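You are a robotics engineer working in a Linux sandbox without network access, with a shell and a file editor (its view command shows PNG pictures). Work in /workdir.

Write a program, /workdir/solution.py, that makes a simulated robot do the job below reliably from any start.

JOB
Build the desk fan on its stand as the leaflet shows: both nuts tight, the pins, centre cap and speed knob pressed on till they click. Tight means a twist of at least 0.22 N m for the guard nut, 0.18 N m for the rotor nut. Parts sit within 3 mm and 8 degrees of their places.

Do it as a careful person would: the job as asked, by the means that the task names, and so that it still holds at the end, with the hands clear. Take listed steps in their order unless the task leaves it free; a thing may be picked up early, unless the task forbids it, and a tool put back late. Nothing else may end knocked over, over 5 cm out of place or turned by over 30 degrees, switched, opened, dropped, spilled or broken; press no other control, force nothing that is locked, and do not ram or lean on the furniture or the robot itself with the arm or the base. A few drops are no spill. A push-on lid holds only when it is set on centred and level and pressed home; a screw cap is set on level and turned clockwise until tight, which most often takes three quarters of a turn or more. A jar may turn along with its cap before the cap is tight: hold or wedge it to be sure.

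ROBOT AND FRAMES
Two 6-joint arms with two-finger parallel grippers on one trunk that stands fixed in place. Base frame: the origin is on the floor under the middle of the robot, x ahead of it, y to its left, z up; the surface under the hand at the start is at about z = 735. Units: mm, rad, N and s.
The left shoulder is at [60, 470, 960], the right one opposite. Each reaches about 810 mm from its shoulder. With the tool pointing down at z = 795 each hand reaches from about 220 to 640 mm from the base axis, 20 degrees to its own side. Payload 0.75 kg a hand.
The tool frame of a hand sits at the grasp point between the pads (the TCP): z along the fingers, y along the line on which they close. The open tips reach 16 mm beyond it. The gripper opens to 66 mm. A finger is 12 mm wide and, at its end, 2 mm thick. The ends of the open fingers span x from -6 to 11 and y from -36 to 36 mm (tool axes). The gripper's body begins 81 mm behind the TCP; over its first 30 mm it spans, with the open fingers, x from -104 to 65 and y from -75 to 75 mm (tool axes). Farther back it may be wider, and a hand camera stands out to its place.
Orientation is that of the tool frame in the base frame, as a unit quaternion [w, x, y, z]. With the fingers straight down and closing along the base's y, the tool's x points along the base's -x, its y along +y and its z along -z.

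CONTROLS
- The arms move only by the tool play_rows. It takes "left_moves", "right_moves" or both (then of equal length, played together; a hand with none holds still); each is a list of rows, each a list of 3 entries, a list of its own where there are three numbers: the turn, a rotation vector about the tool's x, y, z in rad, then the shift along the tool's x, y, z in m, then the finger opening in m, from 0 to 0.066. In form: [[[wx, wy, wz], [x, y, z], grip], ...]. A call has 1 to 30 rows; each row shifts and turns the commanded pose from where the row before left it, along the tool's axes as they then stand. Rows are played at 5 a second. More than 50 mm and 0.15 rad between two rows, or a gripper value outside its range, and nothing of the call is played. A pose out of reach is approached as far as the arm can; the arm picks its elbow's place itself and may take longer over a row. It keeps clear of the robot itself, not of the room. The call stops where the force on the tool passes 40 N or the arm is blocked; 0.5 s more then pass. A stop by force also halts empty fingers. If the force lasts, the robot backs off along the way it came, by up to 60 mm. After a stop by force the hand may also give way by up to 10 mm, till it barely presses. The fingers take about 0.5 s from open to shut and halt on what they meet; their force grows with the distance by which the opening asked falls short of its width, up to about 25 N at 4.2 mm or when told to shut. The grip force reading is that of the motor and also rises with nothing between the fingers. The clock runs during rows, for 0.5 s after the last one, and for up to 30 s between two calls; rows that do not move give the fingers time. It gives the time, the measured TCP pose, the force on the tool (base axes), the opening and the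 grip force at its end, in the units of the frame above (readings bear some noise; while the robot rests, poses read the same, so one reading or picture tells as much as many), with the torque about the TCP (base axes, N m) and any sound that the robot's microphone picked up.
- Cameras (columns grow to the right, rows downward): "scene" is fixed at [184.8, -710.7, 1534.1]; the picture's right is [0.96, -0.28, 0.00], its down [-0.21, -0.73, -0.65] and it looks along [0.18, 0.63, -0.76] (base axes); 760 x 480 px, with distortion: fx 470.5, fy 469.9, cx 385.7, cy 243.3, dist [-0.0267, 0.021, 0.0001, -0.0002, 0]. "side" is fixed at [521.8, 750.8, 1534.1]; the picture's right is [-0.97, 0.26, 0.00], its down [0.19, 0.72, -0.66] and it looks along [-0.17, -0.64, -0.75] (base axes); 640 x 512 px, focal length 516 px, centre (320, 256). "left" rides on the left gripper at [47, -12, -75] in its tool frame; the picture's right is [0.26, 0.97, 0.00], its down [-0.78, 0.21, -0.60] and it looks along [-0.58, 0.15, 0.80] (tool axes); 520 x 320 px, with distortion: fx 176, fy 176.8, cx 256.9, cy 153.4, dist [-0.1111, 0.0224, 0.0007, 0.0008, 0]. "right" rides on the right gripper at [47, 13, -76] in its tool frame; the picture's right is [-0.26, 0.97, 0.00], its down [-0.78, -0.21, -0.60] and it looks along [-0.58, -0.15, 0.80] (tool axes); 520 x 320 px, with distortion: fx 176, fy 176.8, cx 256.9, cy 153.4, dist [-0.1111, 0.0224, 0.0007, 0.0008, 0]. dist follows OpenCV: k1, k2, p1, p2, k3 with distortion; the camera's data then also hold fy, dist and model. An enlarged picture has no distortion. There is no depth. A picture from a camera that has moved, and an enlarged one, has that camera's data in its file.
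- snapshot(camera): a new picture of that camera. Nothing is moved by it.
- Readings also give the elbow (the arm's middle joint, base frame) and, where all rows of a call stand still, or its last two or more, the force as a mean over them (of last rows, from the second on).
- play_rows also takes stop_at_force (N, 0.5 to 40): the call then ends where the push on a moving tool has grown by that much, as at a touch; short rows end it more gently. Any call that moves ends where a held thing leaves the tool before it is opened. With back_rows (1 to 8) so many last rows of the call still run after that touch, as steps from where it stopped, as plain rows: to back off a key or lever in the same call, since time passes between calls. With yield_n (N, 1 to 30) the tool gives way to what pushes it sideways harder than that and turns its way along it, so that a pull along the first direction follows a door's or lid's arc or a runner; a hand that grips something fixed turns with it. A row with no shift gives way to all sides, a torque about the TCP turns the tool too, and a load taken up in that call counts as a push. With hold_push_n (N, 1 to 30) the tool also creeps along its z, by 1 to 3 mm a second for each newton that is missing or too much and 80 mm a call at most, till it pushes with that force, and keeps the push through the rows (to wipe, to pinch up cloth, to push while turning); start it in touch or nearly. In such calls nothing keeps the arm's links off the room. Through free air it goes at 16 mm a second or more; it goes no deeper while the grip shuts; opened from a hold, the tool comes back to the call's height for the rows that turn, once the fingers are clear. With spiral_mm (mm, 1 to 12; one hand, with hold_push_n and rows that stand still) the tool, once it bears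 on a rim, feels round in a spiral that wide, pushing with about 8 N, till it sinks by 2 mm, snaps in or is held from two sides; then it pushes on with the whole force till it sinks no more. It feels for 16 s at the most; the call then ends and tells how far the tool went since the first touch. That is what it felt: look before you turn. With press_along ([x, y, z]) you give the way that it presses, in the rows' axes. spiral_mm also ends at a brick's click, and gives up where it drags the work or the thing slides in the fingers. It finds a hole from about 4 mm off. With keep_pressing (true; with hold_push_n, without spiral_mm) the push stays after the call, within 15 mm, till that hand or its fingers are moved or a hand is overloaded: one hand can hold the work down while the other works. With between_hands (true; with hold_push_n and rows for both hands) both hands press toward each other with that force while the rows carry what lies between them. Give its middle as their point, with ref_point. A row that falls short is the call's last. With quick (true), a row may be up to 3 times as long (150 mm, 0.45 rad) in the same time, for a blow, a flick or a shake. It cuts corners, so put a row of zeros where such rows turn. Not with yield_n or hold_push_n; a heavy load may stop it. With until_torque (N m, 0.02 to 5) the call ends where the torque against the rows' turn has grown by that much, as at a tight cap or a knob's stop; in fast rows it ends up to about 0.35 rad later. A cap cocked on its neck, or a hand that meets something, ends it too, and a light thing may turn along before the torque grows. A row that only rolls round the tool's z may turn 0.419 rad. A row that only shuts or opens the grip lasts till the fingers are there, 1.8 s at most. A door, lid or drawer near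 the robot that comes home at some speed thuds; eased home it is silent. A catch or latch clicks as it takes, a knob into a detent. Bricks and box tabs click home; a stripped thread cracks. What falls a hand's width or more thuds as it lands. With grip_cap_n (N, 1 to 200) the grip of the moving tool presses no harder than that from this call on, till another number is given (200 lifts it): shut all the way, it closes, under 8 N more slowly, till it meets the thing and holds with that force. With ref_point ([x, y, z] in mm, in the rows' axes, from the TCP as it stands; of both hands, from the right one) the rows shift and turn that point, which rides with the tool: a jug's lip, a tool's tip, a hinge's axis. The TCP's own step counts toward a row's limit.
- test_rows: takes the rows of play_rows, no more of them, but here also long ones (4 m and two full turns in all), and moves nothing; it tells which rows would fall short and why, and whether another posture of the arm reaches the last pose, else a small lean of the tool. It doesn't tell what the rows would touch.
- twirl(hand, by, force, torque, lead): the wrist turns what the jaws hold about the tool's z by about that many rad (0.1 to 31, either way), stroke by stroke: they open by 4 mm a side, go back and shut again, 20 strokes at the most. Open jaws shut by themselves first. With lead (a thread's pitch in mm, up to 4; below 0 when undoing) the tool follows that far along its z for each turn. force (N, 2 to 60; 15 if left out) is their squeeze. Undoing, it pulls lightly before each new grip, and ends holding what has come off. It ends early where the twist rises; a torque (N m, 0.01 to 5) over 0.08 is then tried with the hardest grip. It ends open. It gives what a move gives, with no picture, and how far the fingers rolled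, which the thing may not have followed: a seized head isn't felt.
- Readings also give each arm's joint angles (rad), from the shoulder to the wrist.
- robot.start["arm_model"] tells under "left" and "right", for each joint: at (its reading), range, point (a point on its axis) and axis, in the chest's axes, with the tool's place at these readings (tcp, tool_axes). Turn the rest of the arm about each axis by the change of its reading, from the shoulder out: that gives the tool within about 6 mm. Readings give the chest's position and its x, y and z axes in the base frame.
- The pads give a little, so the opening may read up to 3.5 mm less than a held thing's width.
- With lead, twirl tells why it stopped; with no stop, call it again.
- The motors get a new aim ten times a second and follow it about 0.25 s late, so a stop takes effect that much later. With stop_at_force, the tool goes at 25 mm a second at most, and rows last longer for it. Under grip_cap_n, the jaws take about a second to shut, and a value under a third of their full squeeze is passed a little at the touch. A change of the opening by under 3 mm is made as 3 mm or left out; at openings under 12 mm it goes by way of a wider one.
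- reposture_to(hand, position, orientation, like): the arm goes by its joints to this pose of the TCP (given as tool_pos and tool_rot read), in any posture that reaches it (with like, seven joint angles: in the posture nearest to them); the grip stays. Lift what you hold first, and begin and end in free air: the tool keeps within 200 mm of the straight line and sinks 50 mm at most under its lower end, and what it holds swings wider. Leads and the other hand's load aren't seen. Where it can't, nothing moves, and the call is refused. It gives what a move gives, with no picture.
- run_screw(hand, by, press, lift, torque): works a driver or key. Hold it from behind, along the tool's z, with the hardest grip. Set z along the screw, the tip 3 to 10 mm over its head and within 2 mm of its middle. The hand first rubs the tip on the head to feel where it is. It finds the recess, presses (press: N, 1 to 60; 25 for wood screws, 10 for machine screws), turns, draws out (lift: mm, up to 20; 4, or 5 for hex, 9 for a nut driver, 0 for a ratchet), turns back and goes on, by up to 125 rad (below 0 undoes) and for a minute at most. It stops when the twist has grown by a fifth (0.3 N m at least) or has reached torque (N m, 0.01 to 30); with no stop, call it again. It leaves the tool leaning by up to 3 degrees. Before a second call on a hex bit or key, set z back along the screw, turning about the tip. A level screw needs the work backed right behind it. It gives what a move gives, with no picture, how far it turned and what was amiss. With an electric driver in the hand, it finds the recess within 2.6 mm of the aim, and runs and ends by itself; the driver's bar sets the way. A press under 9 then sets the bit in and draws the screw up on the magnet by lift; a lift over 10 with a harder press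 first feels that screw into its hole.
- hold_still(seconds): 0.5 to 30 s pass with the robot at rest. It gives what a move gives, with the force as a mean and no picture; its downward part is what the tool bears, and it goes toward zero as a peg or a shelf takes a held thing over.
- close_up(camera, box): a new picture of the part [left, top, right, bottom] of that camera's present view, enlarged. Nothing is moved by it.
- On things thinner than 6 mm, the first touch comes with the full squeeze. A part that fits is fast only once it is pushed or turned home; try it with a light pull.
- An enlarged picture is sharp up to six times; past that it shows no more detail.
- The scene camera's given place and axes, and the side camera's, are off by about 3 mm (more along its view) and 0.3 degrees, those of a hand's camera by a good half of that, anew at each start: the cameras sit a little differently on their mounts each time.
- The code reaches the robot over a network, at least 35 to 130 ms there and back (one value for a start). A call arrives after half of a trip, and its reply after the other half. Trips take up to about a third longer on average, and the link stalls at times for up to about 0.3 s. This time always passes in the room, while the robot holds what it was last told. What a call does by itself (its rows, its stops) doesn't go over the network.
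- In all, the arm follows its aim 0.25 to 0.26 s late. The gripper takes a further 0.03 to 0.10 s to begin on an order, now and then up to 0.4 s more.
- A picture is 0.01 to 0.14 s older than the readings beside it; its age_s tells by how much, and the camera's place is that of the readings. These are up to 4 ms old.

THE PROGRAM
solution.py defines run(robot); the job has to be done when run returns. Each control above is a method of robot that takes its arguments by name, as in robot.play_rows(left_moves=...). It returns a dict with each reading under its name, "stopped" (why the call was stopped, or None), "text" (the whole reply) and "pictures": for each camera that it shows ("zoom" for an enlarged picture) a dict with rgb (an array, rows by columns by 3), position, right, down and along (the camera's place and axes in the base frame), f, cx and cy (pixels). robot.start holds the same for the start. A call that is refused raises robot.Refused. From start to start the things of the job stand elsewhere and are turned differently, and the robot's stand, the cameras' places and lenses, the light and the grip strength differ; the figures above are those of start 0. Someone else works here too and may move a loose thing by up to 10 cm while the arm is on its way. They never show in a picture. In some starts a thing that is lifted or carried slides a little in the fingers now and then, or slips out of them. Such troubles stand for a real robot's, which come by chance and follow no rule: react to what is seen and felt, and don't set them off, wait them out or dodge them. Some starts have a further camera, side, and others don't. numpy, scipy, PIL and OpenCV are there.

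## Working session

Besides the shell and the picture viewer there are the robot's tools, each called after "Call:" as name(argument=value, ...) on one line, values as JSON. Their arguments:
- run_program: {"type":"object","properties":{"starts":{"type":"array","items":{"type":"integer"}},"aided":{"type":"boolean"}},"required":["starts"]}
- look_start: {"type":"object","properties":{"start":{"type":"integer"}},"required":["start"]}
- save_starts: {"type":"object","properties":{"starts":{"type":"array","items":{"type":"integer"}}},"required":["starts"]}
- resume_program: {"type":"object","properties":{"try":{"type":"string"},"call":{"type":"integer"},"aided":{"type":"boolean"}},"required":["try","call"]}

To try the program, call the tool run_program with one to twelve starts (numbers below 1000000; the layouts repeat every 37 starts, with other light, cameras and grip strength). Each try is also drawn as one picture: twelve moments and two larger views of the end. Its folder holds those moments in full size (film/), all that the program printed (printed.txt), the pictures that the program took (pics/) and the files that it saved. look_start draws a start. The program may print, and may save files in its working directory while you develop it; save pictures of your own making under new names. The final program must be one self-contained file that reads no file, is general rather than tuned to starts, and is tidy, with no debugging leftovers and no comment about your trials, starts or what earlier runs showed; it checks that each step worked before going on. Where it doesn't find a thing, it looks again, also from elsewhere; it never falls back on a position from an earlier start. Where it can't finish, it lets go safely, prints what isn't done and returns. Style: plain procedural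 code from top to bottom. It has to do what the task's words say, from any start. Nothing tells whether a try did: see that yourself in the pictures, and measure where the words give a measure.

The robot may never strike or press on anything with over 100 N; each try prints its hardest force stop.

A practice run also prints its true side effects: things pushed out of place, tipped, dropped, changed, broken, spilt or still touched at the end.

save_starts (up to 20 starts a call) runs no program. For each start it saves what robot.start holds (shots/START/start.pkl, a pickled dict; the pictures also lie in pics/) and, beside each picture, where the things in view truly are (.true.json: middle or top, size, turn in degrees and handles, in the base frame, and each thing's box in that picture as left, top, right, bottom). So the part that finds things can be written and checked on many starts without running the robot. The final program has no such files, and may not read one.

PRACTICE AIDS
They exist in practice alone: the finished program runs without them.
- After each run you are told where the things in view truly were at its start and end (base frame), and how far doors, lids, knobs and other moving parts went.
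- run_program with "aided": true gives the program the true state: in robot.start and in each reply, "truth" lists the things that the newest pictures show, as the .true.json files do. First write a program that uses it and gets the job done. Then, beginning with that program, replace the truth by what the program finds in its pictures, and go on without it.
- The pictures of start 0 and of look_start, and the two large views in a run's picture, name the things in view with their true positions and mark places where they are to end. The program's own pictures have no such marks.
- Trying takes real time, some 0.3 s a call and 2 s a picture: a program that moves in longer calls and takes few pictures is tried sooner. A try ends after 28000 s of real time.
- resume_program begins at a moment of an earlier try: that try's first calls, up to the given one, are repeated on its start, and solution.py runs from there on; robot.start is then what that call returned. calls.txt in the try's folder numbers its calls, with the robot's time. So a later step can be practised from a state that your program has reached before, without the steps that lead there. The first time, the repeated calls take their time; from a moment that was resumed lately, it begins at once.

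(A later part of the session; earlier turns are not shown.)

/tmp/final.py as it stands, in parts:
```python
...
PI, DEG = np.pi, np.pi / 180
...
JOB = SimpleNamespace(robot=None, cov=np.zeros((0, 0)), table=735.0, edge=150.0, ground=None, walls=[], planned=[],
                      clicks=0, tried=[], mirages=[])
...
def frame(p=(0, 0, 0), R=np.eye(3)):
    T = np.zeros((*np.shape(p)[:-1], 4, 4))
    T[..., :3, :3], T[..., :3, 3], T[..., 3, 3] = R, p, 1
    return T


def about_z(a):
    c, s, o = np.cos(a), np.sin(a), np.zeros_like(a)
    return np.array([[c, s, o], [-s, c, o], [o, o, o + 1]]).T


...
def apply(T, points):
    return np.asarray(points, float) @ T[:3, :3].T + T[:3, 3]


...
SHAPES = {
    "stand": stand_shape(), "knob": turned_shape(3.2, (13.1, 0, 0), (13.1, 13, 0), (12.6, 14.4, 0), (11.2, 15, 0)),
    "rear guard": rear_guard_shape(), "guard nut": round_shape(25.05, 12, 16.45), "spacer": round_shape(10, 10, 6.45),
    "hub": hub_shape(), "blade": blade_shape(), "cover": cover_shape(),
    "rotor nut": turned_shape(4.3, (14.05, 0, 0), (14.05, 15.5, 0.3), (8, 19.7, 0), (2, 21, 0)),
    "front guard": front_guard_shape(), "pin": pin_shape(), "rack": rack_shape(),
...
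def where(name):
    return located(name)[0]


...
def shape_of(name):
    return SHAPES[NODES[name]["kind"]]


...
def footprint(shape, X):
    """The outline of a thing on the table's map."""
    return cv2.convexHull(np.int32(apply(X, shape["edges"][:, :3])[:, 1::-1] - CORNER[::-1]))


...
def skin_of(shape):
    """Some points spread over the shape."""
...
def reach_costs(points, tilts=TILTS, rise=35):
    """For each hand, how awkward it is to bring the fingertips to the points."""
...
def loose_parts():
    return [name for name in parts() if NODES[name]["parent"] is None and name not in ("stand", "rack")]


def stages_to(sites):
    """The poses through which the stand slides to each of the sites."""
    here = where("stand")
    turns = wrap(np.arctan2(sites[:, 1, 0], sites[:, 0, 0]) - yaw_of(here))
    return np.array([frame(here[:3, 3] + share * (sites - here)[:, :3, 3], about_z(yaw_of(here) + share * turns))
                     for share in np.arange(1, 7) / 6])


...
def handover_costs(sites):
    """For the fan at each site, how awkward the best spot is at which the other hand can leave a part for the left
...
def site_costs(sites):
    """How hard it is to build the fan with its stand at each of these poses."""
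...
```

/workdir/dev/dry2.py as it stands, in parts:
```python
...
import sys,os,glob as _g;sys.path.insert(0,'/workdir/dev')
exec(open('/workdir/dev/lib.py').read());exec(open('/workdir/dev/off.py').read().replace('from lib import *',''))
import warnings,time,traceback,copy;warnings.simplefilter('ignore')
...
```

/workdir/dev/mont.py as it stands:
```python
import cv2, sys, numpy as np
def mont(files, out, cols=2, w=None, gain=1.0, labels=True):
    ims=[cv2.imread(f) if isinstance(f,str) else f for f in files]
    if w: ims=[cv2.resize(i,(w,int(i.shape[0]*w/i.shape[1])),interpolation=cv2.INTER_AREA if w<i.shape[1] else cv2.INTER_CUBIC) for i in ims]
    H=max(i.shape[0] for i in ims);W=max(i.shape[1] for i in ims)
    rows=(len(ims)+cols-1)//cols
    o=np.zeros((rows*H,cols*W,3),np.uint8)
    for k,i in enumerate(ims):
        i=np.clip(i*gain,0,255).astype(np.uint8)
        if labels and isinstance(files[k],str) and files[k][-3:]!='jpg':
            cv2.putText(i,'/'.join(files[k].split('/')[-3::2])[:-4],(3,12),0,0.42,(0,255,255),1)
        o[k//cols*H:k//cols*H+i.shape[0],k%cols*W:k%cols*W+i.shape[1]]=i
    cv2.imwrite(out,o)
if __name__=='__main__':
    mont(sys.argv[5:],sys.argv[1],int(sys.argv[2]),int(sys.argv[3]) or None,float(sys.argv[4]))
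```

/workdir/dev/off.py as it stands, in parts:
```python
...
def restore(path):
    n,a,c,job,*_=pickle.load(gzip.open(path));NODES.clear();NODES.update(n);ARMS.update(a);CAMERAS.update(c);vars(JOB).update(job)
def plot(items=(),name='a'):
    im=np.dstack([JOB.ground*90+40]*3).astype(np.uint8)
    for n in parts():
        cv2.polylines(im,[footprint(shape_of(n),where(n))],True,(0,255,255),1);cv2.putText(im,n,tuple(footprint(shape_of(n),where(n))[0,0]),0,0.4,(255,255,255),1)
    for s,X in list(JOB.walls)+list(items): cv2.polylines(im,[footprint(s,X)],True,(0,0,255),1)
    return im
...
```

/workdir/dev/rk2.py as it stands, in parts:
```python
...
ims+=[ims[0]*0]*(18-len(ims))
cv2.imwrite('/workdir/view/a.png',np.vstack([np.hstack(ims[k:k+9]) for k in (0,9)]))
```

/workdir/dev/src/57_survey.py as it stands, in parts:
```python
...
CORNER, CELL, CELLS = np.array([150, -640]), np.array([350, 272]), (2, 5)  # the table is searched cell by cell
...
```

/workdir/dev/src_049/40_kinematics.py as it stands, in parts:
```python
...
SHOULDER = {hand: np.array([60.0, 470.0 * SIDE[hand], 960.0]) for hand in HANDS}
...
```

```bash
cd /workdir; sed -n 1,60p runs/049_start187/log.txt | cut -c1-220; ls runs/049_start187 | head -30; cat dev/off.py; cat dev/lib.py
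```

```text
   0.0 c0 ===== stand
   0.0 c1   see 001 left left m1.00 n117 s3  [3.  2.6 0.3] [ 0. -0.  0.]
   0.0 c2   see 002 right right m0.99 n115 s4  [ 3.7  0.7 -2.2] [-0.1  0.   0.1]
   6.6 c14   seed stand [661. 101. 831.] 0.81 521
   6.6 c14   seed rear guard [640. 334. 778.] 0.87 723
   6.6 c14   seed front guard [ 684. -149.  751.] 0.89 660
   6.6 c15   see 003 scene stand m0.92 n761 s0  [ 0.1  0.3 -0.5] [ 0.1  0.1 -0.1]
   6.6 c16   see 004 scene rear guard m0.94 n730 s0  [ 0.2  0.6 -0.4] [-0. -0. -0.]
   6.6 c17   see 005 scene front guard m0.84 n661 s0  [ 0.4  0.6 -0.9] [-0.  -0.1 -0. ]
   6.6 c18   see 006 side stand m0.89 n758 s1  [ 1.  -1.9  3.5] [-0.3 -0.2  0.1]
   6.6 c19   see 007 side rear guard m0.94 n729 s1  [ 0.5  0.1 -0.6] [ 0.1  0.  -0.1]
   6.6 c20   see 008 side front guard m0.89 n649 s15  [ 0.3  1.2 -1.9] [ 0.1  0.  -0. ]
  17.7 c22   see 009 left stand m0.83 n304 s1  [-1.   8.6 -0.1] [ 1.9 -0.1 -0.2]
  17.7 c23   see 010 left front guard m0.91 n575 s0  [-0.2  0.3 -0.1] [0.  0.1 0.1]
  17.7 c24   see 011 left rear guard m0.93 n750 s1  [-0.3 -0.3 -0.2] [-0.1  0.1 -0. ]
  21.1 c26   see 012 left stand m0.85 n460 s0  [-0.7 -0.8 -0.7] [-0.  0.  0.]
  21.1 c27   see 013 left front guard m0.90 n633 s3  [ 0.1  0.6 -1. ] [ 0.   0.1 -0. ]
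  21.1 c28   see 014 left rear guard m0.92 n704 s2  [-0.2  0.6  0.3] [-0.  -0.1  0. ]
  24.4 c30   see 015 left rear guard m0.94 n724 s1  [ 0.2 -0.   0.9] [-0.1 -0.2 -0. ]
  24.4 c31   see 016 left front guard m0.00 n0 s0 BAD [0. 0. 0.] [0. 0. 0.]
  24.4 c32   see 017 left stand m0.89 n122 s1  [-0.1  0.2  1. ] [-0.2 -0.   0.1]
  33.7 c35   see 018 right stand m0.83 n284 s5  [11.1  8.6  7.2] [ 0.2 -4.   0.5]
  33.7 c36   see 019 right front guard m0.86 n618 s6  [-3.  -2.4  1. ] [-0.4 -0.3 -0.8]
  33.7 c37   see 020 right rear guard m0.87 n696 s2  [ 0.2  0.7 -1.3] [-0.  -0.2 -0. ]
  37.1 c39   see 021 right stand m0.90 n449 s4  [-3.  -0.8 -2.9] [-0.1  0.3 -0.5]
  37.1 c40   see 022 right front guard m0.89 n659 s4  [-1.7  0.2  0. ] [-0.1 -0.  -0.3]
  37.1 c41   see 023 right rear guard m0.90 n785 s7  [ 1.  -0.3 -2. ] [-0.3 -0.1 -0.1]
  40.5 c43   see 024 right front guard m0.87 n631 s1  [ 0.3 -1.5  0.7] [-0.1 -0.1 -0.1]
  40.5 c44   see 025 right rear guard m0.00 n0 s0 BAD [0. 0. 0.] [0. 0. 0.]
  40.5 c45   see 026 right stand m0.91 n52 s0  [-0.2 -0.1 -0. ] [-0. -0.  0.]
  45.4 c56   seed rack [ 466. -294.  753.] 0.99 149
  45.4 c56   seed cover [433. 207. 750.] 0.99 67
  45.4 c56   seed blade [ 478. -193.  744.] 1.0 94
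  45.4 c56   seed blade [485. -72. 744.] 0.92 103
  45.4 c56   seed blade [ 379. -149.  744.] 0.95 83
  45.4 c56   seed blade [423.  95. 744.] 0.94 104
  45.4 c56   seed cap [692. 464. 745.] 0.91 28
  45.4 c56   seed hub [401. 554. 753.] 0.79 161
  45.4 c56   seed hub [ 696. -135.  753.] 0.05 31
  45.4 c56   seed hub [ 598. -393.  753.] 0.08 138
  45.4 c56   seed hub [ 438. -392.  753.] 0.08 133
  45.4 c56   seed hub [ 709. -394.  753.] 0.07 143
  45.4 c56   seed hub [ 810. -395.  753.] 0.09 146
  45.4 c56   seed hub [ 512. -393.  753.] 0.09 137
  45.4 c56   seed guard nut [464. 335. 747.] 0.99 81
  45.4 c56   seed rotor nut [476. 433. 753.] 1.0 30
  45.4 c56   seed knob [640. 199. 750.] 1.0 21
  45.4 c56   seed spacer [379. 452. 742.] 1.0 33
  45.4 c56   seed pin [393.  -3. 741.] 0.85 20
  45.4 c56   seed pin [ 599. -292.  741.] 0.79 19
  45.4 c56   seed pin [551.  -9. 741.] 0.9 21
  45.4 c56   seed pin [ 548. -352.  741.] 1.0 19
  45.4 c66 CHECKPOINT survey real 113
  45.4 c66 SITE [657.35  93.77] -88 -> [657.35  93.77] -88 cost [inf inf inf] [3.09]
  45.4 c66 CHECKPOINT stand real 116
  45.4 c66 ===== knob
  45.4 c66 PLAN knob left cost 7.89 True [545.  90. 755.] tilt [47. 47.]
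  60.7 c68   see 027 left knob m0.79 n71 s1  [-1.2 -0.2 -0.8] [ 0.2 -0.1  0.2]
  62.2 c70   see 028 left knob m0.85 n73 s1  [-0.   0.2  0.3] [ 0.1 -0.  -0. ]
  68.1 c75 grip knob 24.4 [-0.4   0.44  1.09]
calls.txt
ck_knob.pkl.gz
ck_rear_guard.pkl.gz
ck_stand.pkl.gz
ck_survey.pkl.gz
film
film.png
log.txt
pics
printed.txt
solution.py
state.pkl
v001.jpg
v002.jpg
v003.jpg
v004.jpg
v005.jpg
v006.jpg
v007.jpg
v008.jpg
v009.jpg
v010.jpg
v011.jpg
v012.jpg
v013.jpg
v014.jpg
v015.jpg
v016.jpg
v017.jpg
v018.jpg
# offline: restore a checkpoint and stub the robot
from lib import *
import gzip
def restore(path):
    n,a,c,job,*_=pickle.load(gzip.open(path));NODES.clear();NODES.update(n);ARMS.update(a);CAMERAS.update(c);vars(JOB).update(job)
def plot(items=(),name='a'):
    im=np.dstack([JOB.ground*90+40]*3).astype(np.uint8)
    for n in parts():
        cv2.polylines(im,[footprint(shape_of(n),where(n))],True,(0,255,255),1);cv2.putText(im,n,tuple(footprint(shape_of(n),where(n))[0,0]),0,0.4,(255,255,255),1)
    for s,X in list(JOB.walls)+list(items): cv2.polylines(im,[footprint(s,X)],True,(0,0,255),1)
    return im
def pic(path):
    j=json.load(open(path[:-3]+'json'));j['rgb']=cv2.imread(path)[:,:,::-1].copy();return j
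def last_scan(run,cam='scene'):
    fs=sorted(glob.glob(run+'/pics/*_zoom.png'));X=where(cam+' camera');t=[]
    for f in fs[::-1]:
        j=json.load(open(f[:-3]+'json'))
        if norm(np.array(j['position'])-X[:3,3])<20: t.append(view_of(pic(f),X))
        elif t: break
    return top_view(cam,X[:3,3],t[:10])
import glob
import glob as _g, sys as _s
_s.path.insert(0,'/workdir/dev')
for _f in sorted(_g.glob('/workdir/dev/src/*.py')): exec(compile(open(_f).read(),_f,'exec'))
import pickle, json, time
from mont import mont
np.set_printoptions(precision=2,suppress=True,linewidth=200)
def draw(view, items, screen=None, scale=1, gain=1.2, text=None):
    im=np.clip(view['rgb'][:,:,::-1]*gain,0,255).astype(np.uint8)
    if scale!=1: im=cv2.resize(im,None,fx=scale,fy=scale,interpolation=cv2.INTER_CUBIC)
    im=np.ascontiguousarray(im)
    for k,(shape,X) in enumerate(items):
        m=sample(shape,X,view,screen,4.0,1500)
        if not len(m['w']): continue
        uv,n,J=imaged(m,X,view);off,cl=nearest_edges(view,uv,n,2.5)
        for p,ok in zip((uv+0.5)*scale-0.5,(cl>0.5)&(abs(off)<1.3)):
            cv2.circle(im,tuple(int(v) for v in np.round(p*16)),10,((0,255,0),(255,255,0),(0,255,255))[k%3] if ok else (0,0,255),-1,cv2.LINE_AA,4)
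    if text: cv2.putText(im,text,(3,14),0,0.45,(0,255,255),1)
    return im
def say(*a): print(*a)
def seen(*a): pass
```

```bash
cd /workdir; export OMP_NUM_THREADS=1; cat > /tmp/t1.py <<'E'
exec(open('/workdir/dev/lib.py').read());exec(open('/workdir/dev/off.py').read().replace('from lib import *',''))
restore('runs/049_start187/ck_survey.pkl.gz')
im=plot()
cv2.imwrite('view/a.png',im)
print(JOB.edge,JOB.table)
for n in loose_parts():
    outline=apply(where(n), skin_of(shape_of(n))[::8])
    print(n,where(n)[:3,3],reach_costs(outline.mean(0,keepdims=True)).ravel())
here=where('stand')
print(handover_costs(here[None]))
print(site_costs(here[None]))
x, y, yaw = np.mgrid[JOB.edge + 55:600:20, -280:281:20, 0:2 * PI - 0.01:PI / 12].reshape(3, -1)
sites = frame(np.c_[x, y, 0 * x + JOB.table], about_z(yaw))
free = JOB.ground.copy()
cv2.fillConvexPoly(free, footprint(SHAPES["rack"], where("rack")), 0)
foot = stages_to(sites)[1:, :, :2] @ np.c_[SHAPES["stand"]["edges"][:20, :3], np.ones(20)].T
u, v = np.moveaxis(np.clip(np.int32(foot - CORNER[:, None]), 0, (CELL * CELLS - 1)[:, None]), 2, 0)
ok=(cv2.distanceTransform(free, cv2.DIST_L2, 3)[u, v] > 12).all((0, 2))
print(len(sites),ok.sum())
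E
python /tmp/t1.py; cat dev/src/65_finding.py
```

```text
344 735.0
rear guard [637.84 325.37 734.87] [0.14  inf]
front guard [ 679.39 -156.24  734.84] [ inf 1.74]
cover [433.58 210.45 735.  ] [ 0. inf]
blade 1 [ 492.57 -155.33  735.  ] [inf  0.]
blade 2 [ 411.92 -174.81  735.  ] [3.86 0.  ]
blade 3 [391.48 122.2  735.  ] [0.  1.2]
blade 4 [474.68 -31.79 735.  ] [1.1  0.14]
cap [692.   463.68 735.  ] [0.56  inf]
hub [401.61 553.78 735.  ] [ 0. inf]
guard nut [465.17 336.44 735.  ] [ 0. inf]
rotor nut [476.29 436.11 735.  ] [ 0. inf]
knob [640.84 200.44 735.  ] [0.48  inf]
spacer [378.76 450.58 735.  ] [0.19  inf]
pin 1 [ 553.57 -354.91  741.45] [inf  0.]
pin 2 [548.4  -14.68 741.45] [1.41 0.87]
pin 3 [389.06  -6.41 741.45] [0.14 0.07]
pin 4 [ 603.61 -292.38  741.45] [ inf 0.01]
[[1.64]
 [1.64]]
[inf]
7656 4452
# ---------------------------------------------------------------- surveying the table

ON_TABLE = spread((1e3, 1e3, 0.1), (0.05, 0.05, 1e3))
PATROL = ((400, -0.95), (380, -0.45), (260, -0.2), (470, -0.7), (470, -0.2), (330, 0.15), (300, -1.1))


def names_of(kind):
    count = LOOKS[kind][0]
    return [kind] if count == 1 else [f"{kind} {k + 1}" for k in range(count)]


def rest_on_table(name):
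    """Takes in that the part rests on the table, in the way that is nearest to its pose."""
    X, kind = where(name), NODES[name]["kind"]
    spin = upright(yaw=-np.arctan2(X[2, 1], X[2, 0]) * (kind in ROUND))
    rest = max((Y @ spin for Y in restings(kind)), key=lambda Y: Y[2, :3] @ X[2, :3])
    tip = righting(X[:3, :3] @ rest[2, :3])
    loosen(name, spread(abs(rest[2, 3] - X[2, 3]), norm(tip) / DEG) * (norm(tip) > 6 * DEG))
    pose = frame((*X[:2, 3], rest[2, 3]), rot(tip) @ X[:3, :3])
    pin_down(name, None, pose, ON_TABLE if abs(rest[2, 2]) > 0.99 else spread((1e3, 1e3, 0.2), (2, 2, 1e3)))
    NODES[name]["rest"] = where(name)


def spotted(name, kind, X, camera):
    """Takes in that the camera has shown the part at X."""
    eye = where(camera + " camera")
    sight = unit(apply(inv(eye), X[:3, 3]))
    cov = spread(1.5, 5)
    cov[:3, :3] += np.outer(sight, sight) * 20 ** 2
    if name not in NODES:
        add_node(name, None, X, cov, kind=kind)
    put_node(name, camera + " camera", inv(eye) @ X, cov)
    hang(name, None)
    rest_on_table(name)
    NODES[name]["unsure"] = kind in FALLEN and JOB.ground is not None


def search_near(camera, name, reach, least):
    """Searches round about for a thing on the table, with all that is on it. Gives whether it fits better in a new
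    pose than in the old one."""
    X, (_, mark, *_, yaws), shape = where(name), LOOKS[NODES[name]["kind"]], shape_of(name)
    view = zoom(camera, corners_of(name), 3 * reach)
    if view is None:
        return False
    if name == "stand":
        shape = joined(*[(shape_of(other), inv(X) @ where(other)) for other in [name] + mounted()])
    middle, screen = apply(X, mark) * (1, 1, 0), joined(*robot_parts(camera))
    cov = spread((reach, reach, 1.5), (0.5, 0.5, np.ptp(yaws[:2]) / 2.5 + 0.1))
    fits = [refine(shape, X, X, spread(1.5, 1), [view], screen)]
    fits += [fit(shape, moved(Y, middle), cov, [view], screen) for Y in trial_poses(NODES[name]["kind"])]
    worth = np.array([(found["match"] - 0.5) * min(found["count"], 120) for found in fits])
    best = fits[worth.argmax()]
    say("SEARCH", name, camera, "old m%.2f n%d" % (fits[0]["match"], fits[0]["count"]), "best m%.2f n%d" % (best["match"], best["count"]), gap(X, best["pose"])[:3], "lean %d" % (lean_of(best["pose"]) / DEG))  # dev
    seen(name, dict(view), shape, dict(best, surprise=0), screen, True, X)  # dev
    if best["match"] > least and best["count"] > 40 and worth.max() > 1.25 * worth[0]:
        spotted(name, NODES[name]["kind"], best["pose"], camera)
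        return True
    return False


def top_views():
    """Views of the table, first from the fixed cameras and then from the hands; the arms keep out of them."""
    for hand in HANDS:
        park(hand)
    for camera in fixed_cameras():
        yield scan(camera)
    for (radius, heading), hand in itertools.product(PATROL, HANDS):
        park(other_hand(hand))
        travel(hand, swung(hand, radius, heading), 66)
        yield scan(hand)


def find(names):
    """Searches the table for these parts, from as many places as it takes. Gives those that it did not find."""
    missing = list(names)
    for view in top_views():
        for kind in LOOKS:
            wanted = [name for name in names_of(kind) if name in missing]
            taken = [(shape_of(name), where(name)) for name in parts() if name not in missing]
            for name, X in zip(wanted, sightings(view, kind, len(wanted), taken) if wanted else ()):
                spotted(name, kind, X, view["camera"])
                missing.remove(name)
        if not missing:
            return []
    JOB.mirages = []
    return missing


def calibrate(hand):
    """Learns how the arm's readings err, by looking at the stand and the guards from several postures."""
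    park(other_hand(hand))
    for name, turn, height in (("stand", 0.5, 220), ("stand", -0.5, 280), ("guard", 0.0, 160)):
        if name == "guard":
            name = min(("rear guard", "front guard"), key=lambda n: norm(where(n)[:3, 3] - SHOULDER[hand]))
        target = where(name)[:3, 3]
        heading = np.arctan2(*(target - SHOULDER[hand])[1::-1]) + turn
        poses = [pointing(apply(upright(*target, heading), (-back, 0, height)), heading, tilt * DEG)
                 for back, tilt in ((90, 0), (140, 10), (200, 15), (270, 25), (340, 30))]
        things = obstacles(hand, standing())
        for T in poses:
            if arm_cost(hand, T, 0) < 1.5 and crowding(hand, T, 66, things, 0) < 0.1:
                travel(hand, T)
                for large in (name, *sorted({"stand", "rear guard", "front guard"} - {name})):
                    look(hand, large)
                break


def map_ground(view):
    """Notes where the table is bare or has only parts on it, and the leaflet's board behind them."""
    free, first = np.uint8(view["wood"]), JOB.edge - CORNER[0]
    sure = free.copy()
    for name in parts():
        outline = cv2.convexHull(np.int32(project(view, corners_of(name))))
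        cv2.fillConvexPoly(free, outline, 1)
        cv2.polylines(free, [outline], True, 1, 14)
        cv2.fillConvexPoly(sure, footprint(shape_of(name), where(name)), 1)
    free = cv2.medianBlur(free, 5)
    free[:first] = 0
    bulky = cv2.morphologyEx(np.uint8((view["rgb"][..., 0] > 0) & (free == 0)), cv2.MORPH_OPEN, np.ones((25, 25)))
    bulky |= cv2.morphologyEx(bulky, cv2.MORPH_CLOSE, np.ones((1, 220))) & (1 - sure)  # where a part hides the board
    free[first + 300:] &= 1 - bulky[first + 300:]
    JOB.ground, behind = free, bulky[first + 300:, ::20]
    foot = np.where(behind.any(0) & (free[first:first + 300, ::20].mean(0) > 0.5), behind.argmax(0), np.nan)
    for k in np.flatnonzero(abs(np.diff(foot)) < 8):
        wall = new_shape()
        add_block(wall, rectangle(0, 20, -5, 25, 0), (70, 0, 290))
        JOB.walls.append((wall, upright(JOB.edge + 300 + foot[k:k + 2].min(), CORNER[1] + 20 * k, JOB.table)))


def survey():
    for hand in HANDS:
        find_own_fingers(hand)
    large = ["stand", "rear guard", "front guard"]
    missing = find(large)
    if missing:
        raise Trouble("could not find the " + ", ".join(missing))
    for camera, name in itertools.product(fixed_cameras(), large):
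        look(camera, name)
    for hand in HANDS:
        calibrate(hand)
    find([name for kind in LOOKS for name in names_of(kind) if name not in large])
    for hand in HANDS:
        park(hand)
    map_ground(scan("scene"))
```

View /workdir/view/a.png

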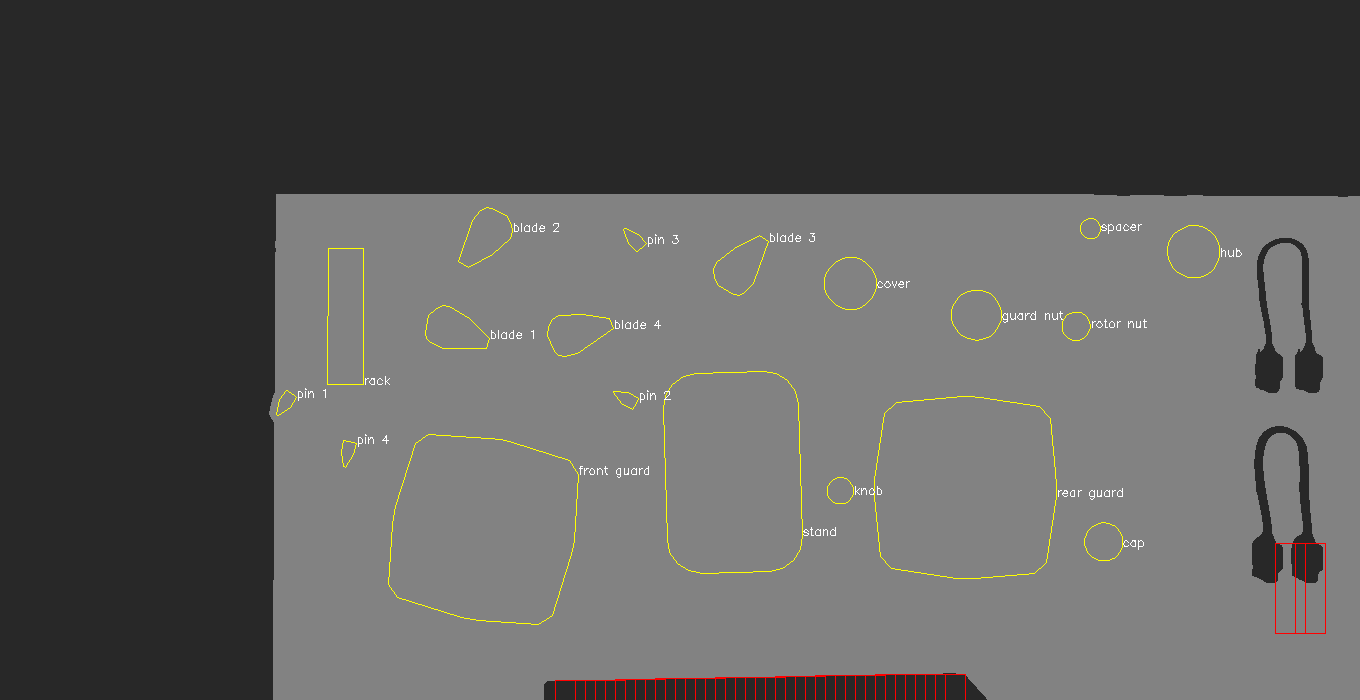

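```bash
cd /workdir; export OMP_NUM_THREADS=1; cat >> /tmp/t1.py <<'E'
sites=sites[ok]
def at(x, y, z): return (sites @ (x, y, z, 1))[:, :3]
a=reach_costs(at(0, 0, 102), (0,), 110);b=reach_costs(at(0, 0, 158), (0,), 50)
print('screw finite',np.isfinite((a+b).min(0)).sum(), sorted(set(map(tuple,sites[np.isfinite((a+b).min(0))][:,:2,3].round()))))
c=site_costs(sites);print(np.isfinite(c).sum())
print(SHOULDER)
print(np.unique(sites[:,0,3]))
E
python /tmp/t1.py | tail -5; cat dev/src/40_kinematics.py; grep -h "SITE" runs/04[579]*/log.txt
```

```text
7656 4452
screw finite 1628 [(np.float64(439.0), np.float64(-180.0)), (np.float64(439.0), np.float64(-160.0)), (np.float64(439.0), np.float64(-140.0)), (np.float64(439.0), np.float64(-120.0)), (np.float64(439.0), np.float64(-100.0)), (np.float64(439.0), np.float64(-80.0)), (np.float64(439.0), np.float64(-60.0)), (np.float64(439.0), np.float64(60.0)), (np.float64(439.0), np.float64(80.0)), (np.float64(439.0), np.float64(100.0)), (np.float64(439.0), np.float64(120.0)), (np.float64(439.0), np.float64(140.0)), (np.float64(439.0), np.float64(160.0)), (np.float64(439.0), np.float64(180.0)), (np.float64(439.0), np.float64(200.0)), (np.float64(439.0), np.float64(220.0)), (np.float64(439.0), np.float64(240.0)), (np.float64(439.0), np.float64(260.0)), (np.float64(439.0), np.float64(280.0)), (np.float64(459.0), np.float64(-180.0)), (np.float64(459.0), np.float64(-160.0)), (np.float64(459.0), np.float64(-140.0)), (np.float64(459.0), np.float64(-120.0)), (np.float64(459.0), np.float64(-100.0)), (np.float64(459.0), np.float64(-80.0)), (np.float64(459.0), np.float64(80.0)), (np.float64(459.0), np.float64(100.0)), (np.float64(459.0), np.float64(120.0)), (np.float64(459.0), np.float64(140.0)), (np.float64(459.0), np.float64(160.0)), (np.float64(459.0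), np.float64(180.0)), (np.float64(459.0), np.float64(200.0)), (np.float64(459.0), np.float64(220.0)), (np.float64(459.0), np.float64(240.0)), (np.float64(459.0), np.float64(260.0)), (np.float64(459.0), np.float64(280.0)), (np.float64(479.0), np.float64(-180.0)), (np.float64(479.0), np.float64(-160.0)), (np.float64(479.0), np.float64(-140.0)), (np.float64(479.0), np.float64(-120.0)), (np.float64(479.0), np.float64(-100.0)), (np.float64(479.0), np.float64(100.0)), (np.float64(479.0), np.float64(120.0)), (np.float64(479.0), np.float64(140.0)), (np.float64(479.0), np.float64(160.0)), (np.float64(479.0), np.float64(180.0)), (np.float64(479.0), np.float64(200.0)), (np.float64(479.0), np.float64(220.0)), (np.float64(479.0), np.float64(240.0)), (np.float64(479.0), np.float64(260.0)), (np.float64(479.0), np.float64(280.0)), (np.float64(499.0), np.float64(-200.0)), (np.float64(499.0), np.float64(-180.0)), (np.float64(499.0), np.float64(-160.0)), (np.float64(499.0), np.float64(-140.0)), (np.float64(499.0), np.float64(-120.0)), (np.float64(499.0), np.float64(120.0)), (np.float64(499.0), np.float64(140.0)), (np.float64(499.0), np.float64(160.0)), (np.float64(499.0), np.float64(180.0)), (np.float64(499.0), np.float64(200.0)), (np.float64(499.0), np.float64(220.0)), (np.float64(499.0), np.float64(240.0)), (np.float64(499.0), np.float64(260.0)), (np.float64(499.0), np.float64(280.0)), (np.float64(519.0), np.float64(-200.0)), (np.float64(519.0), np.float64(-180.0)), (np.float64(519.0), np.float64(-160.0)), (np.float64(519.0), np.float64(-140.0)), (np.float64(519.0), np.float64(140.0)), (np.float64(519.0), np.float64(160.0)), (np.float64(519.0), np.float64(180.0)), (np.float64(519.0), np.float64(200.0)), (np.float64(519.0), np.float64(220.0)), (np.float64(519.0), np.float64(240.0)), (np.float64(519.0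), np.float64(260.0)), (np.float64(519.0), np.float64(280.0)), (np.float64(539.0), np.float64(-220.0)), (np.float64(539.0), np.float64(-200.0)), (np.float64(539.0), np.float64(-180.0)), (np.float64(539.0), np.float64(-160.0)), (np.float64(539.0), np.float64(180.0)), (np.float64(539.0), np.float64(200.0)), (np.float64(539.0), np.float64(220.0)), (np.float64(539.0), np.float64(240.0)), (np.float64(539.0), np.float64(260.0)), (np.float64(539.0), np.float64(280.0)), (np.float64(559.0), np.float64(-260.0)), (np.float64(559.0), np.float64(-240.0)), (np.float64(559.0), np.float64(-220.0)), (np.float64(559.0), np.float64(-200.0)), (np.float64(559.0), np.float64(200.0)), (np.float64(559.0), np.float64(220.0)), (np.float64(559.0), np.float64(240.0)), (np.float64(559.0), np.float64(260.0)), (np.float64(559.0), np.float64(280.0)), (np.float64(579.0), np.float64(-260.0)), (np.float64(579.0), np.float64(-240.0)), (np.float64(579.0), np.float64(240.0)), (np.float64(579.0), np.float64(260.0)), (np.float64(579.0), np.float64(280.0))]
0
{'left': array([ 60., 470., 960.]), 'right': array([  60., -470.,  960.])}
[439. 459. 479. 499. 519. 539. 559. 579. 599.]
# ---------------------------------------------------------------- the arms' geometry

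HANDS = ("left", "right")
SIDE = {"left": 1, "right": -1}
SHOULDER = {hand: np.array([60.0, 470.0 * SIDE[hand], 960.0]) for hand in HANDS}
UPPER_ARM, ELBOW_SET, FOREARM, WRIST_TO_TCP = 305.94, np.arctan2(60, 300), 300.0, 200.0
TIP = np.array([3.0, 0.0, 15.0])  # where the fingers pinch, in the tool's frame
NAIL = np.array([7.0, 0.0, 16.0])  # the corner of the shut fingertips
LOWEST = np.array([-3.02, -1.78, 0.28, -3.02, 0.23, -3.02])
HIGHEST = np.array([3.02, 1.19, 3.02, 3.02, 2.12, 3.02])
SAG = np.array([0, -11, 3, 0, -2.5, 0]) / 1000  # a joint's aim less its reading, in the middle of its play
STIFFNESS = np.array([70, 250, 300, 20, 100, 5])  # N m / rad


def play_at(q):
    """How far each joint's aim may stray before friction lets it move; the shoulder's grows with its load."""
    reach = UPPER_ARM * np.sin(q[1] + ELBOW_SET) + FOREARM * np.sin(q[1] + q[2])
    return np.array([2, 1.7 + 0.026 * abs(reach), 6.4, 3, 3.6, 1.8]) / 1000


def linkage(hand, q):
    """The tool's pose, and a point on each joint's axis with the axis' direction."""
    s = -SIDE[hand]
    base = about_z(s * q[0])
    fore = base @ about_y(q[1] + q[2])
    rolled = fore @ about_z(s * q[3])
    R = rolled @ about_y(q[4]) @ about_z(s * q[5])
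    elbow = SHOULDER[hand] + UPPER_ARM * (base @ about_y(q[1] + ELBOW_SET))[:, 2]
    wrist = elbow + FOREARM * fore[:, 2]
    points = np.array([SHOULDER[hand], SHOULDER[hand], elbow, wrist, wrist, wrist])
    axes = np.array([s * base[:, 2], base[:, 1], base[:, 1], s * fore[:, 2], rolled[:, 1], s * R[:, 2]])
    return frame(wrist + WRIST_TO_TCP * R[:, 2], R), points, axes


def tool_at(hand, q):
    return linkage(hand, q)[0]


def jacobian(hand, q, point=None):
    """How each joint nudges a pose at point (the TCP if left out) that rides with the tool."""
    T, points, axes = linkage(hand, q)
    return np.r_[np.cross(axes, (T[:3, 3] if point is None else point) - points).T, axes.T]


def joints_for(hand, T):
    """The joint angles that put the tool at T, or at each of many poses; NaN where the arm is too short."""
    s = -SIDE[hand]
    x, y, z = np.moveaxis(T[..., :3, 3] - WRIST_TO_TCP * T[..., :3, 2] - SHOULDER[hand], -1, 0)
    cos = (x * x + y * y + z * z - UPPER_ARM ** 2 - FOREARM ** 2) / (2 * UPPER_ARM * FOREARM)
    bend, turn = np.arccos(np.where(abs(cos) <= 1, cos, np.nan)), np.arctan2(y, x)
    lean = np.arctan2(np.hypot(x, y), z) - np.arctan2(FOREARM * np.sin(bend), UPPER_ARM + FOREARM * cos)
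    pitch = lean + bend
    along = np.stack([np.sin(pitch) * np.cos(turn), np.sin(pitch) * np.sin(turn), np.cos(pitch)], -1)
    across = np.stack([-np.sin(turn), np.cos(turn), 0 * turn], -1)
    M = np.stack([np.cross(across, along), across, along], -2) @ T[..., :3, :3]
    return np.stack([s * turn, lean - ELBOW_SET, bend + ELBOW_SET, s * np.arctan2(M[..., 1, 2], M[..., 0, 2]),
                     np.arccos(np.clip(M[..., 2, 2], -1, 1)), s * np.arctan2(M[..., 2, 1], -M[..., 2, 0])], -1)


def pointing(p, yaw=0.0, tilt=0.0):
    """A tool pose with the fingers down; at yaw 0 they close along y, and tilt swings them toward +x."""
    return frame(p, about_z(yaw) @ about_y(PI - tilt))


def read_pose(reply, hand):
    w, x, y, z = reply[hand + "_tool_rot"]
    return frame(reply[hand + "_tool_pos"], Rotation.from_quat([x, y, z, w]).as_matrix())


def read_joints(reply, hand):
    return np.delete(np.array(reply[hand + "_joint angles"], float), 2)


def row_between(A, B, opening):
    step = inv(A) @ B
    return [rotvec(step).tolist(), (step[:3, 3] / 1000).tolist(), float(np.clip(opening, 0, 66)) / 1000]


def finger_corners(opening, side):
    sections = ((16, -1.2, 8.4, -0.2, 2), (-20, -13.4, 15.8, 2.9, 16), (-42, -27, 26, 4.5, 24), (-81, -27, 26, 5, 24))
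    return np.array([(x, side * (opening / 2 + y), z) for z, x0, x1, y0, y1 in sections
                     for x in (x0, x1) for y in (y0, y1)])


def finger_shape(opening):
    """The fingers as their own camera sees them: two solids, and the outline of their tips."""
    shape = new_shape()
    for side in (-1, 1):
        planes = np.unique(ConvexHull(finger_corners(opening, side)).equations.round(6), axis=0)
        shape["blocks"].append(planes * [1, 1, 1, -1])
        line = np.array([(15.76, 15.7, -20), (8.38, 0.22, 16.16), (-1.13, -0.3, 14.73), (-15.07, 3.44, -25)])
        line = (line + (0, opening / 2, 0)) * (1, side, 1)
        add_edges(shape, line[:-1], line[1:])
    return shape


  39.7 c64 SITE [530.71  37.75] -98 -> [334.  20.] -165 cost [21.42   inf 20.41] [1.11]
  62.2 c90 SITE [325.69  93.93] 87 -> [325.69  93.93] 87 cost [11.68 11.68 11.68] [0.09]
  45.0 c66 SITE [619.79  83.22] -90 -> [408. 140.] -15 cost [26.36   inf 25.12] [2.06]
  41.8 c66 SITE [480.72  31.44] -93 -> [350. -40.] -75 cost [18.85   inf 18.65] [0.57]
 145.0 c144 SITE [478.59  29.96] -93 -> [348. -40.] -75 cost [18.19   inf 18.19] [0.56]
  38.3 c76 SITE [439.54  87.98] 12 -> [313. 180.] 60 cost [21.85   inf 21.85] [0.09]
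  43.3 c75 SITE [ 611.32 -154.17] -77 -> [ 339. -260.] 30 cost [82.4  inf 82.4] [1.19]
  39.8 c65 SITE [542.25  57.43] -13 -> [408. 120.] -15 cost [29.75   inf 29.75] [1.15]
  40.8 c75 SITE [497.15 -35.11] 2 -> [343. -80.] 180 cost [21.86   inf 21.86] [1.3]
  38.7 c66 SITE [ 442.85 -107.26] -169 -> [ 392. -100.] -165 cost [18.06   inf 17.9 ] [0.06]
  44.3 c65 SITE [560.79 120.88] 82 -> [390. 120.] 165 cost [24.97   inf 23.84] [0.57]
  39.7 c66 SITE [494.43   7.55] 73 -> [296. -60.] 180 cost [18.12   inf 18.12] [1.19]
  39.5 c76 SITE [438.94  88.6 ] 12 -> [328. 180.] 60 cost [21.46   inf 21.46] [0.09]
  38.9 c61 SITE [531.23  37.7 ] -98 -> [334.  20.] -165 cost [21.4  inf 20.4] [1.11]
  63.6 c97 SITE [531.1   37.26] -98 -> [314.  20.] -165 cost [21.15   inf 20.41] [1.11]
  39.6 c66 SITE [496.64  79.44] -89 -> [341. -40.] 180 cost [20.72   inf 20.72] [0.42]
  58.3 c77 SITE [325.9   93.39] 87 -> [325.9   93.39] 87 cost [11.71 11.71 11.71] [0.09]
  41.4 c66 SITE [480.91  31.44] -93 -> [310. -20.] 180 cost [18.14   inf 18.14] [0.56]
  96.8 c104 SITE [439.1   88.03] 12 -> [353. 160.] 60 cost [19.53   inf 19.51] [0.09]
  46.9 c62 SITE [ 611.66 -154.51] -77 -> [ 399. -120.] 15 cost [22.11   inf 21.97] [1.14]
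  98.5 c105 SITE [495.22   7.9 ] 73 -> [295. -60.] 180 cost [18.13   inf 18.13] [1.19]
  39.7 c66 SITE [485.54  21.59] -94 -> [291. -20.] 120 cost [17.39   inf 17.39] [1.23]
  38.2 c63 SITE [586.61  12.8 ] -102 -> [397. -60.] -90 cost [25.49   inf 25.49] [2.1]
  44.3 c65 SITE [561.77 121.58] 82 -> [390. 120.] 75 cost [24.36   inf 24.36] [0.41]
  37.9 c64 SITE [513.84 -17.41] -176 -> [402.  60.] 180 cost [25.04   inf 25.04] [1.15]
  39.5 c66 SITE [559.34  80.09] 91 -> [364. 140.] 75 cost [22.61   inf 22.61] [1.21]
  39.1 c61 SITE [531.11  37.68] -98 -> [314.  20.] -165 cost [21.43   inf 20.41] [1.11]
  64.0 c97 SITE [531.05  37.14] -98 -> [394.  80.] 165 cost [20.     inf 18.92] [1.18]
  38.6 c63 SITE [600.93   4.75] -94 -> [362. 140.] 165 cost [23.43   inf 23.43] [4.1]
  45.4 c66 SITE [657.35  93.77] -88 -> [657.35  93.77] -88 cost [inf inf inf] [3.09]
  41.1 c65 SITE [464.8   24.36] 95 -> [359. -40.] -165 cost [20.7  inf 20.7] [1.2]
  44.5 c65 SITE [ 612.05 -155.15] -77 -> [ 404. -100.] -75 cost [20.98   inf 20.98] [1.12]
  41.2 c65 SITE [542.17  57.03] -13 -> [393. 120.] 75 cost [29.94   inf 29.94] [1.21]
  38.7 c62 SITE [498.12 -34.81] 2 -> [344. -20.] 105 cost [20.59   inf 20.59] [1.03]
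  49.8 c71 SITE [325.72  93.87] 87 -> [325.72  93.87] 87 cost [9.58 9.58 9.58] [0.09]
  49.3 c71 SITE [ 441.25 -109.2 ] -169 -> [300. -60.] 30 cost [17.86   inf 17.86] [0.31]
 114.8 c130 SITE [ 440.52 -109.3 ] -169 -> [ 399. -120.] -165 cost [17.39   inf 17.39] [0.06]
 169.3 c176 SITE [ 440.31 -109.41] -169 -> [ 399. -120.] -165 cost [17.39   inf 17.39] [0.06]
  42.8 c66 SITE [619.79  82.74] -90 -> [389. 220.] 150 cost [25.99   inf 25.11] [2.49]
  41.9 c66 SITE [478.85  30.76] -93 -> [308. -20.] 180 cost [18.14   inf 18.14] [0.55]
  40.4 c63 SITE [594.07  62.1 ] -5 -> [404.  80.] 75 cost [22.9  inf 22.9] [2.09]
```

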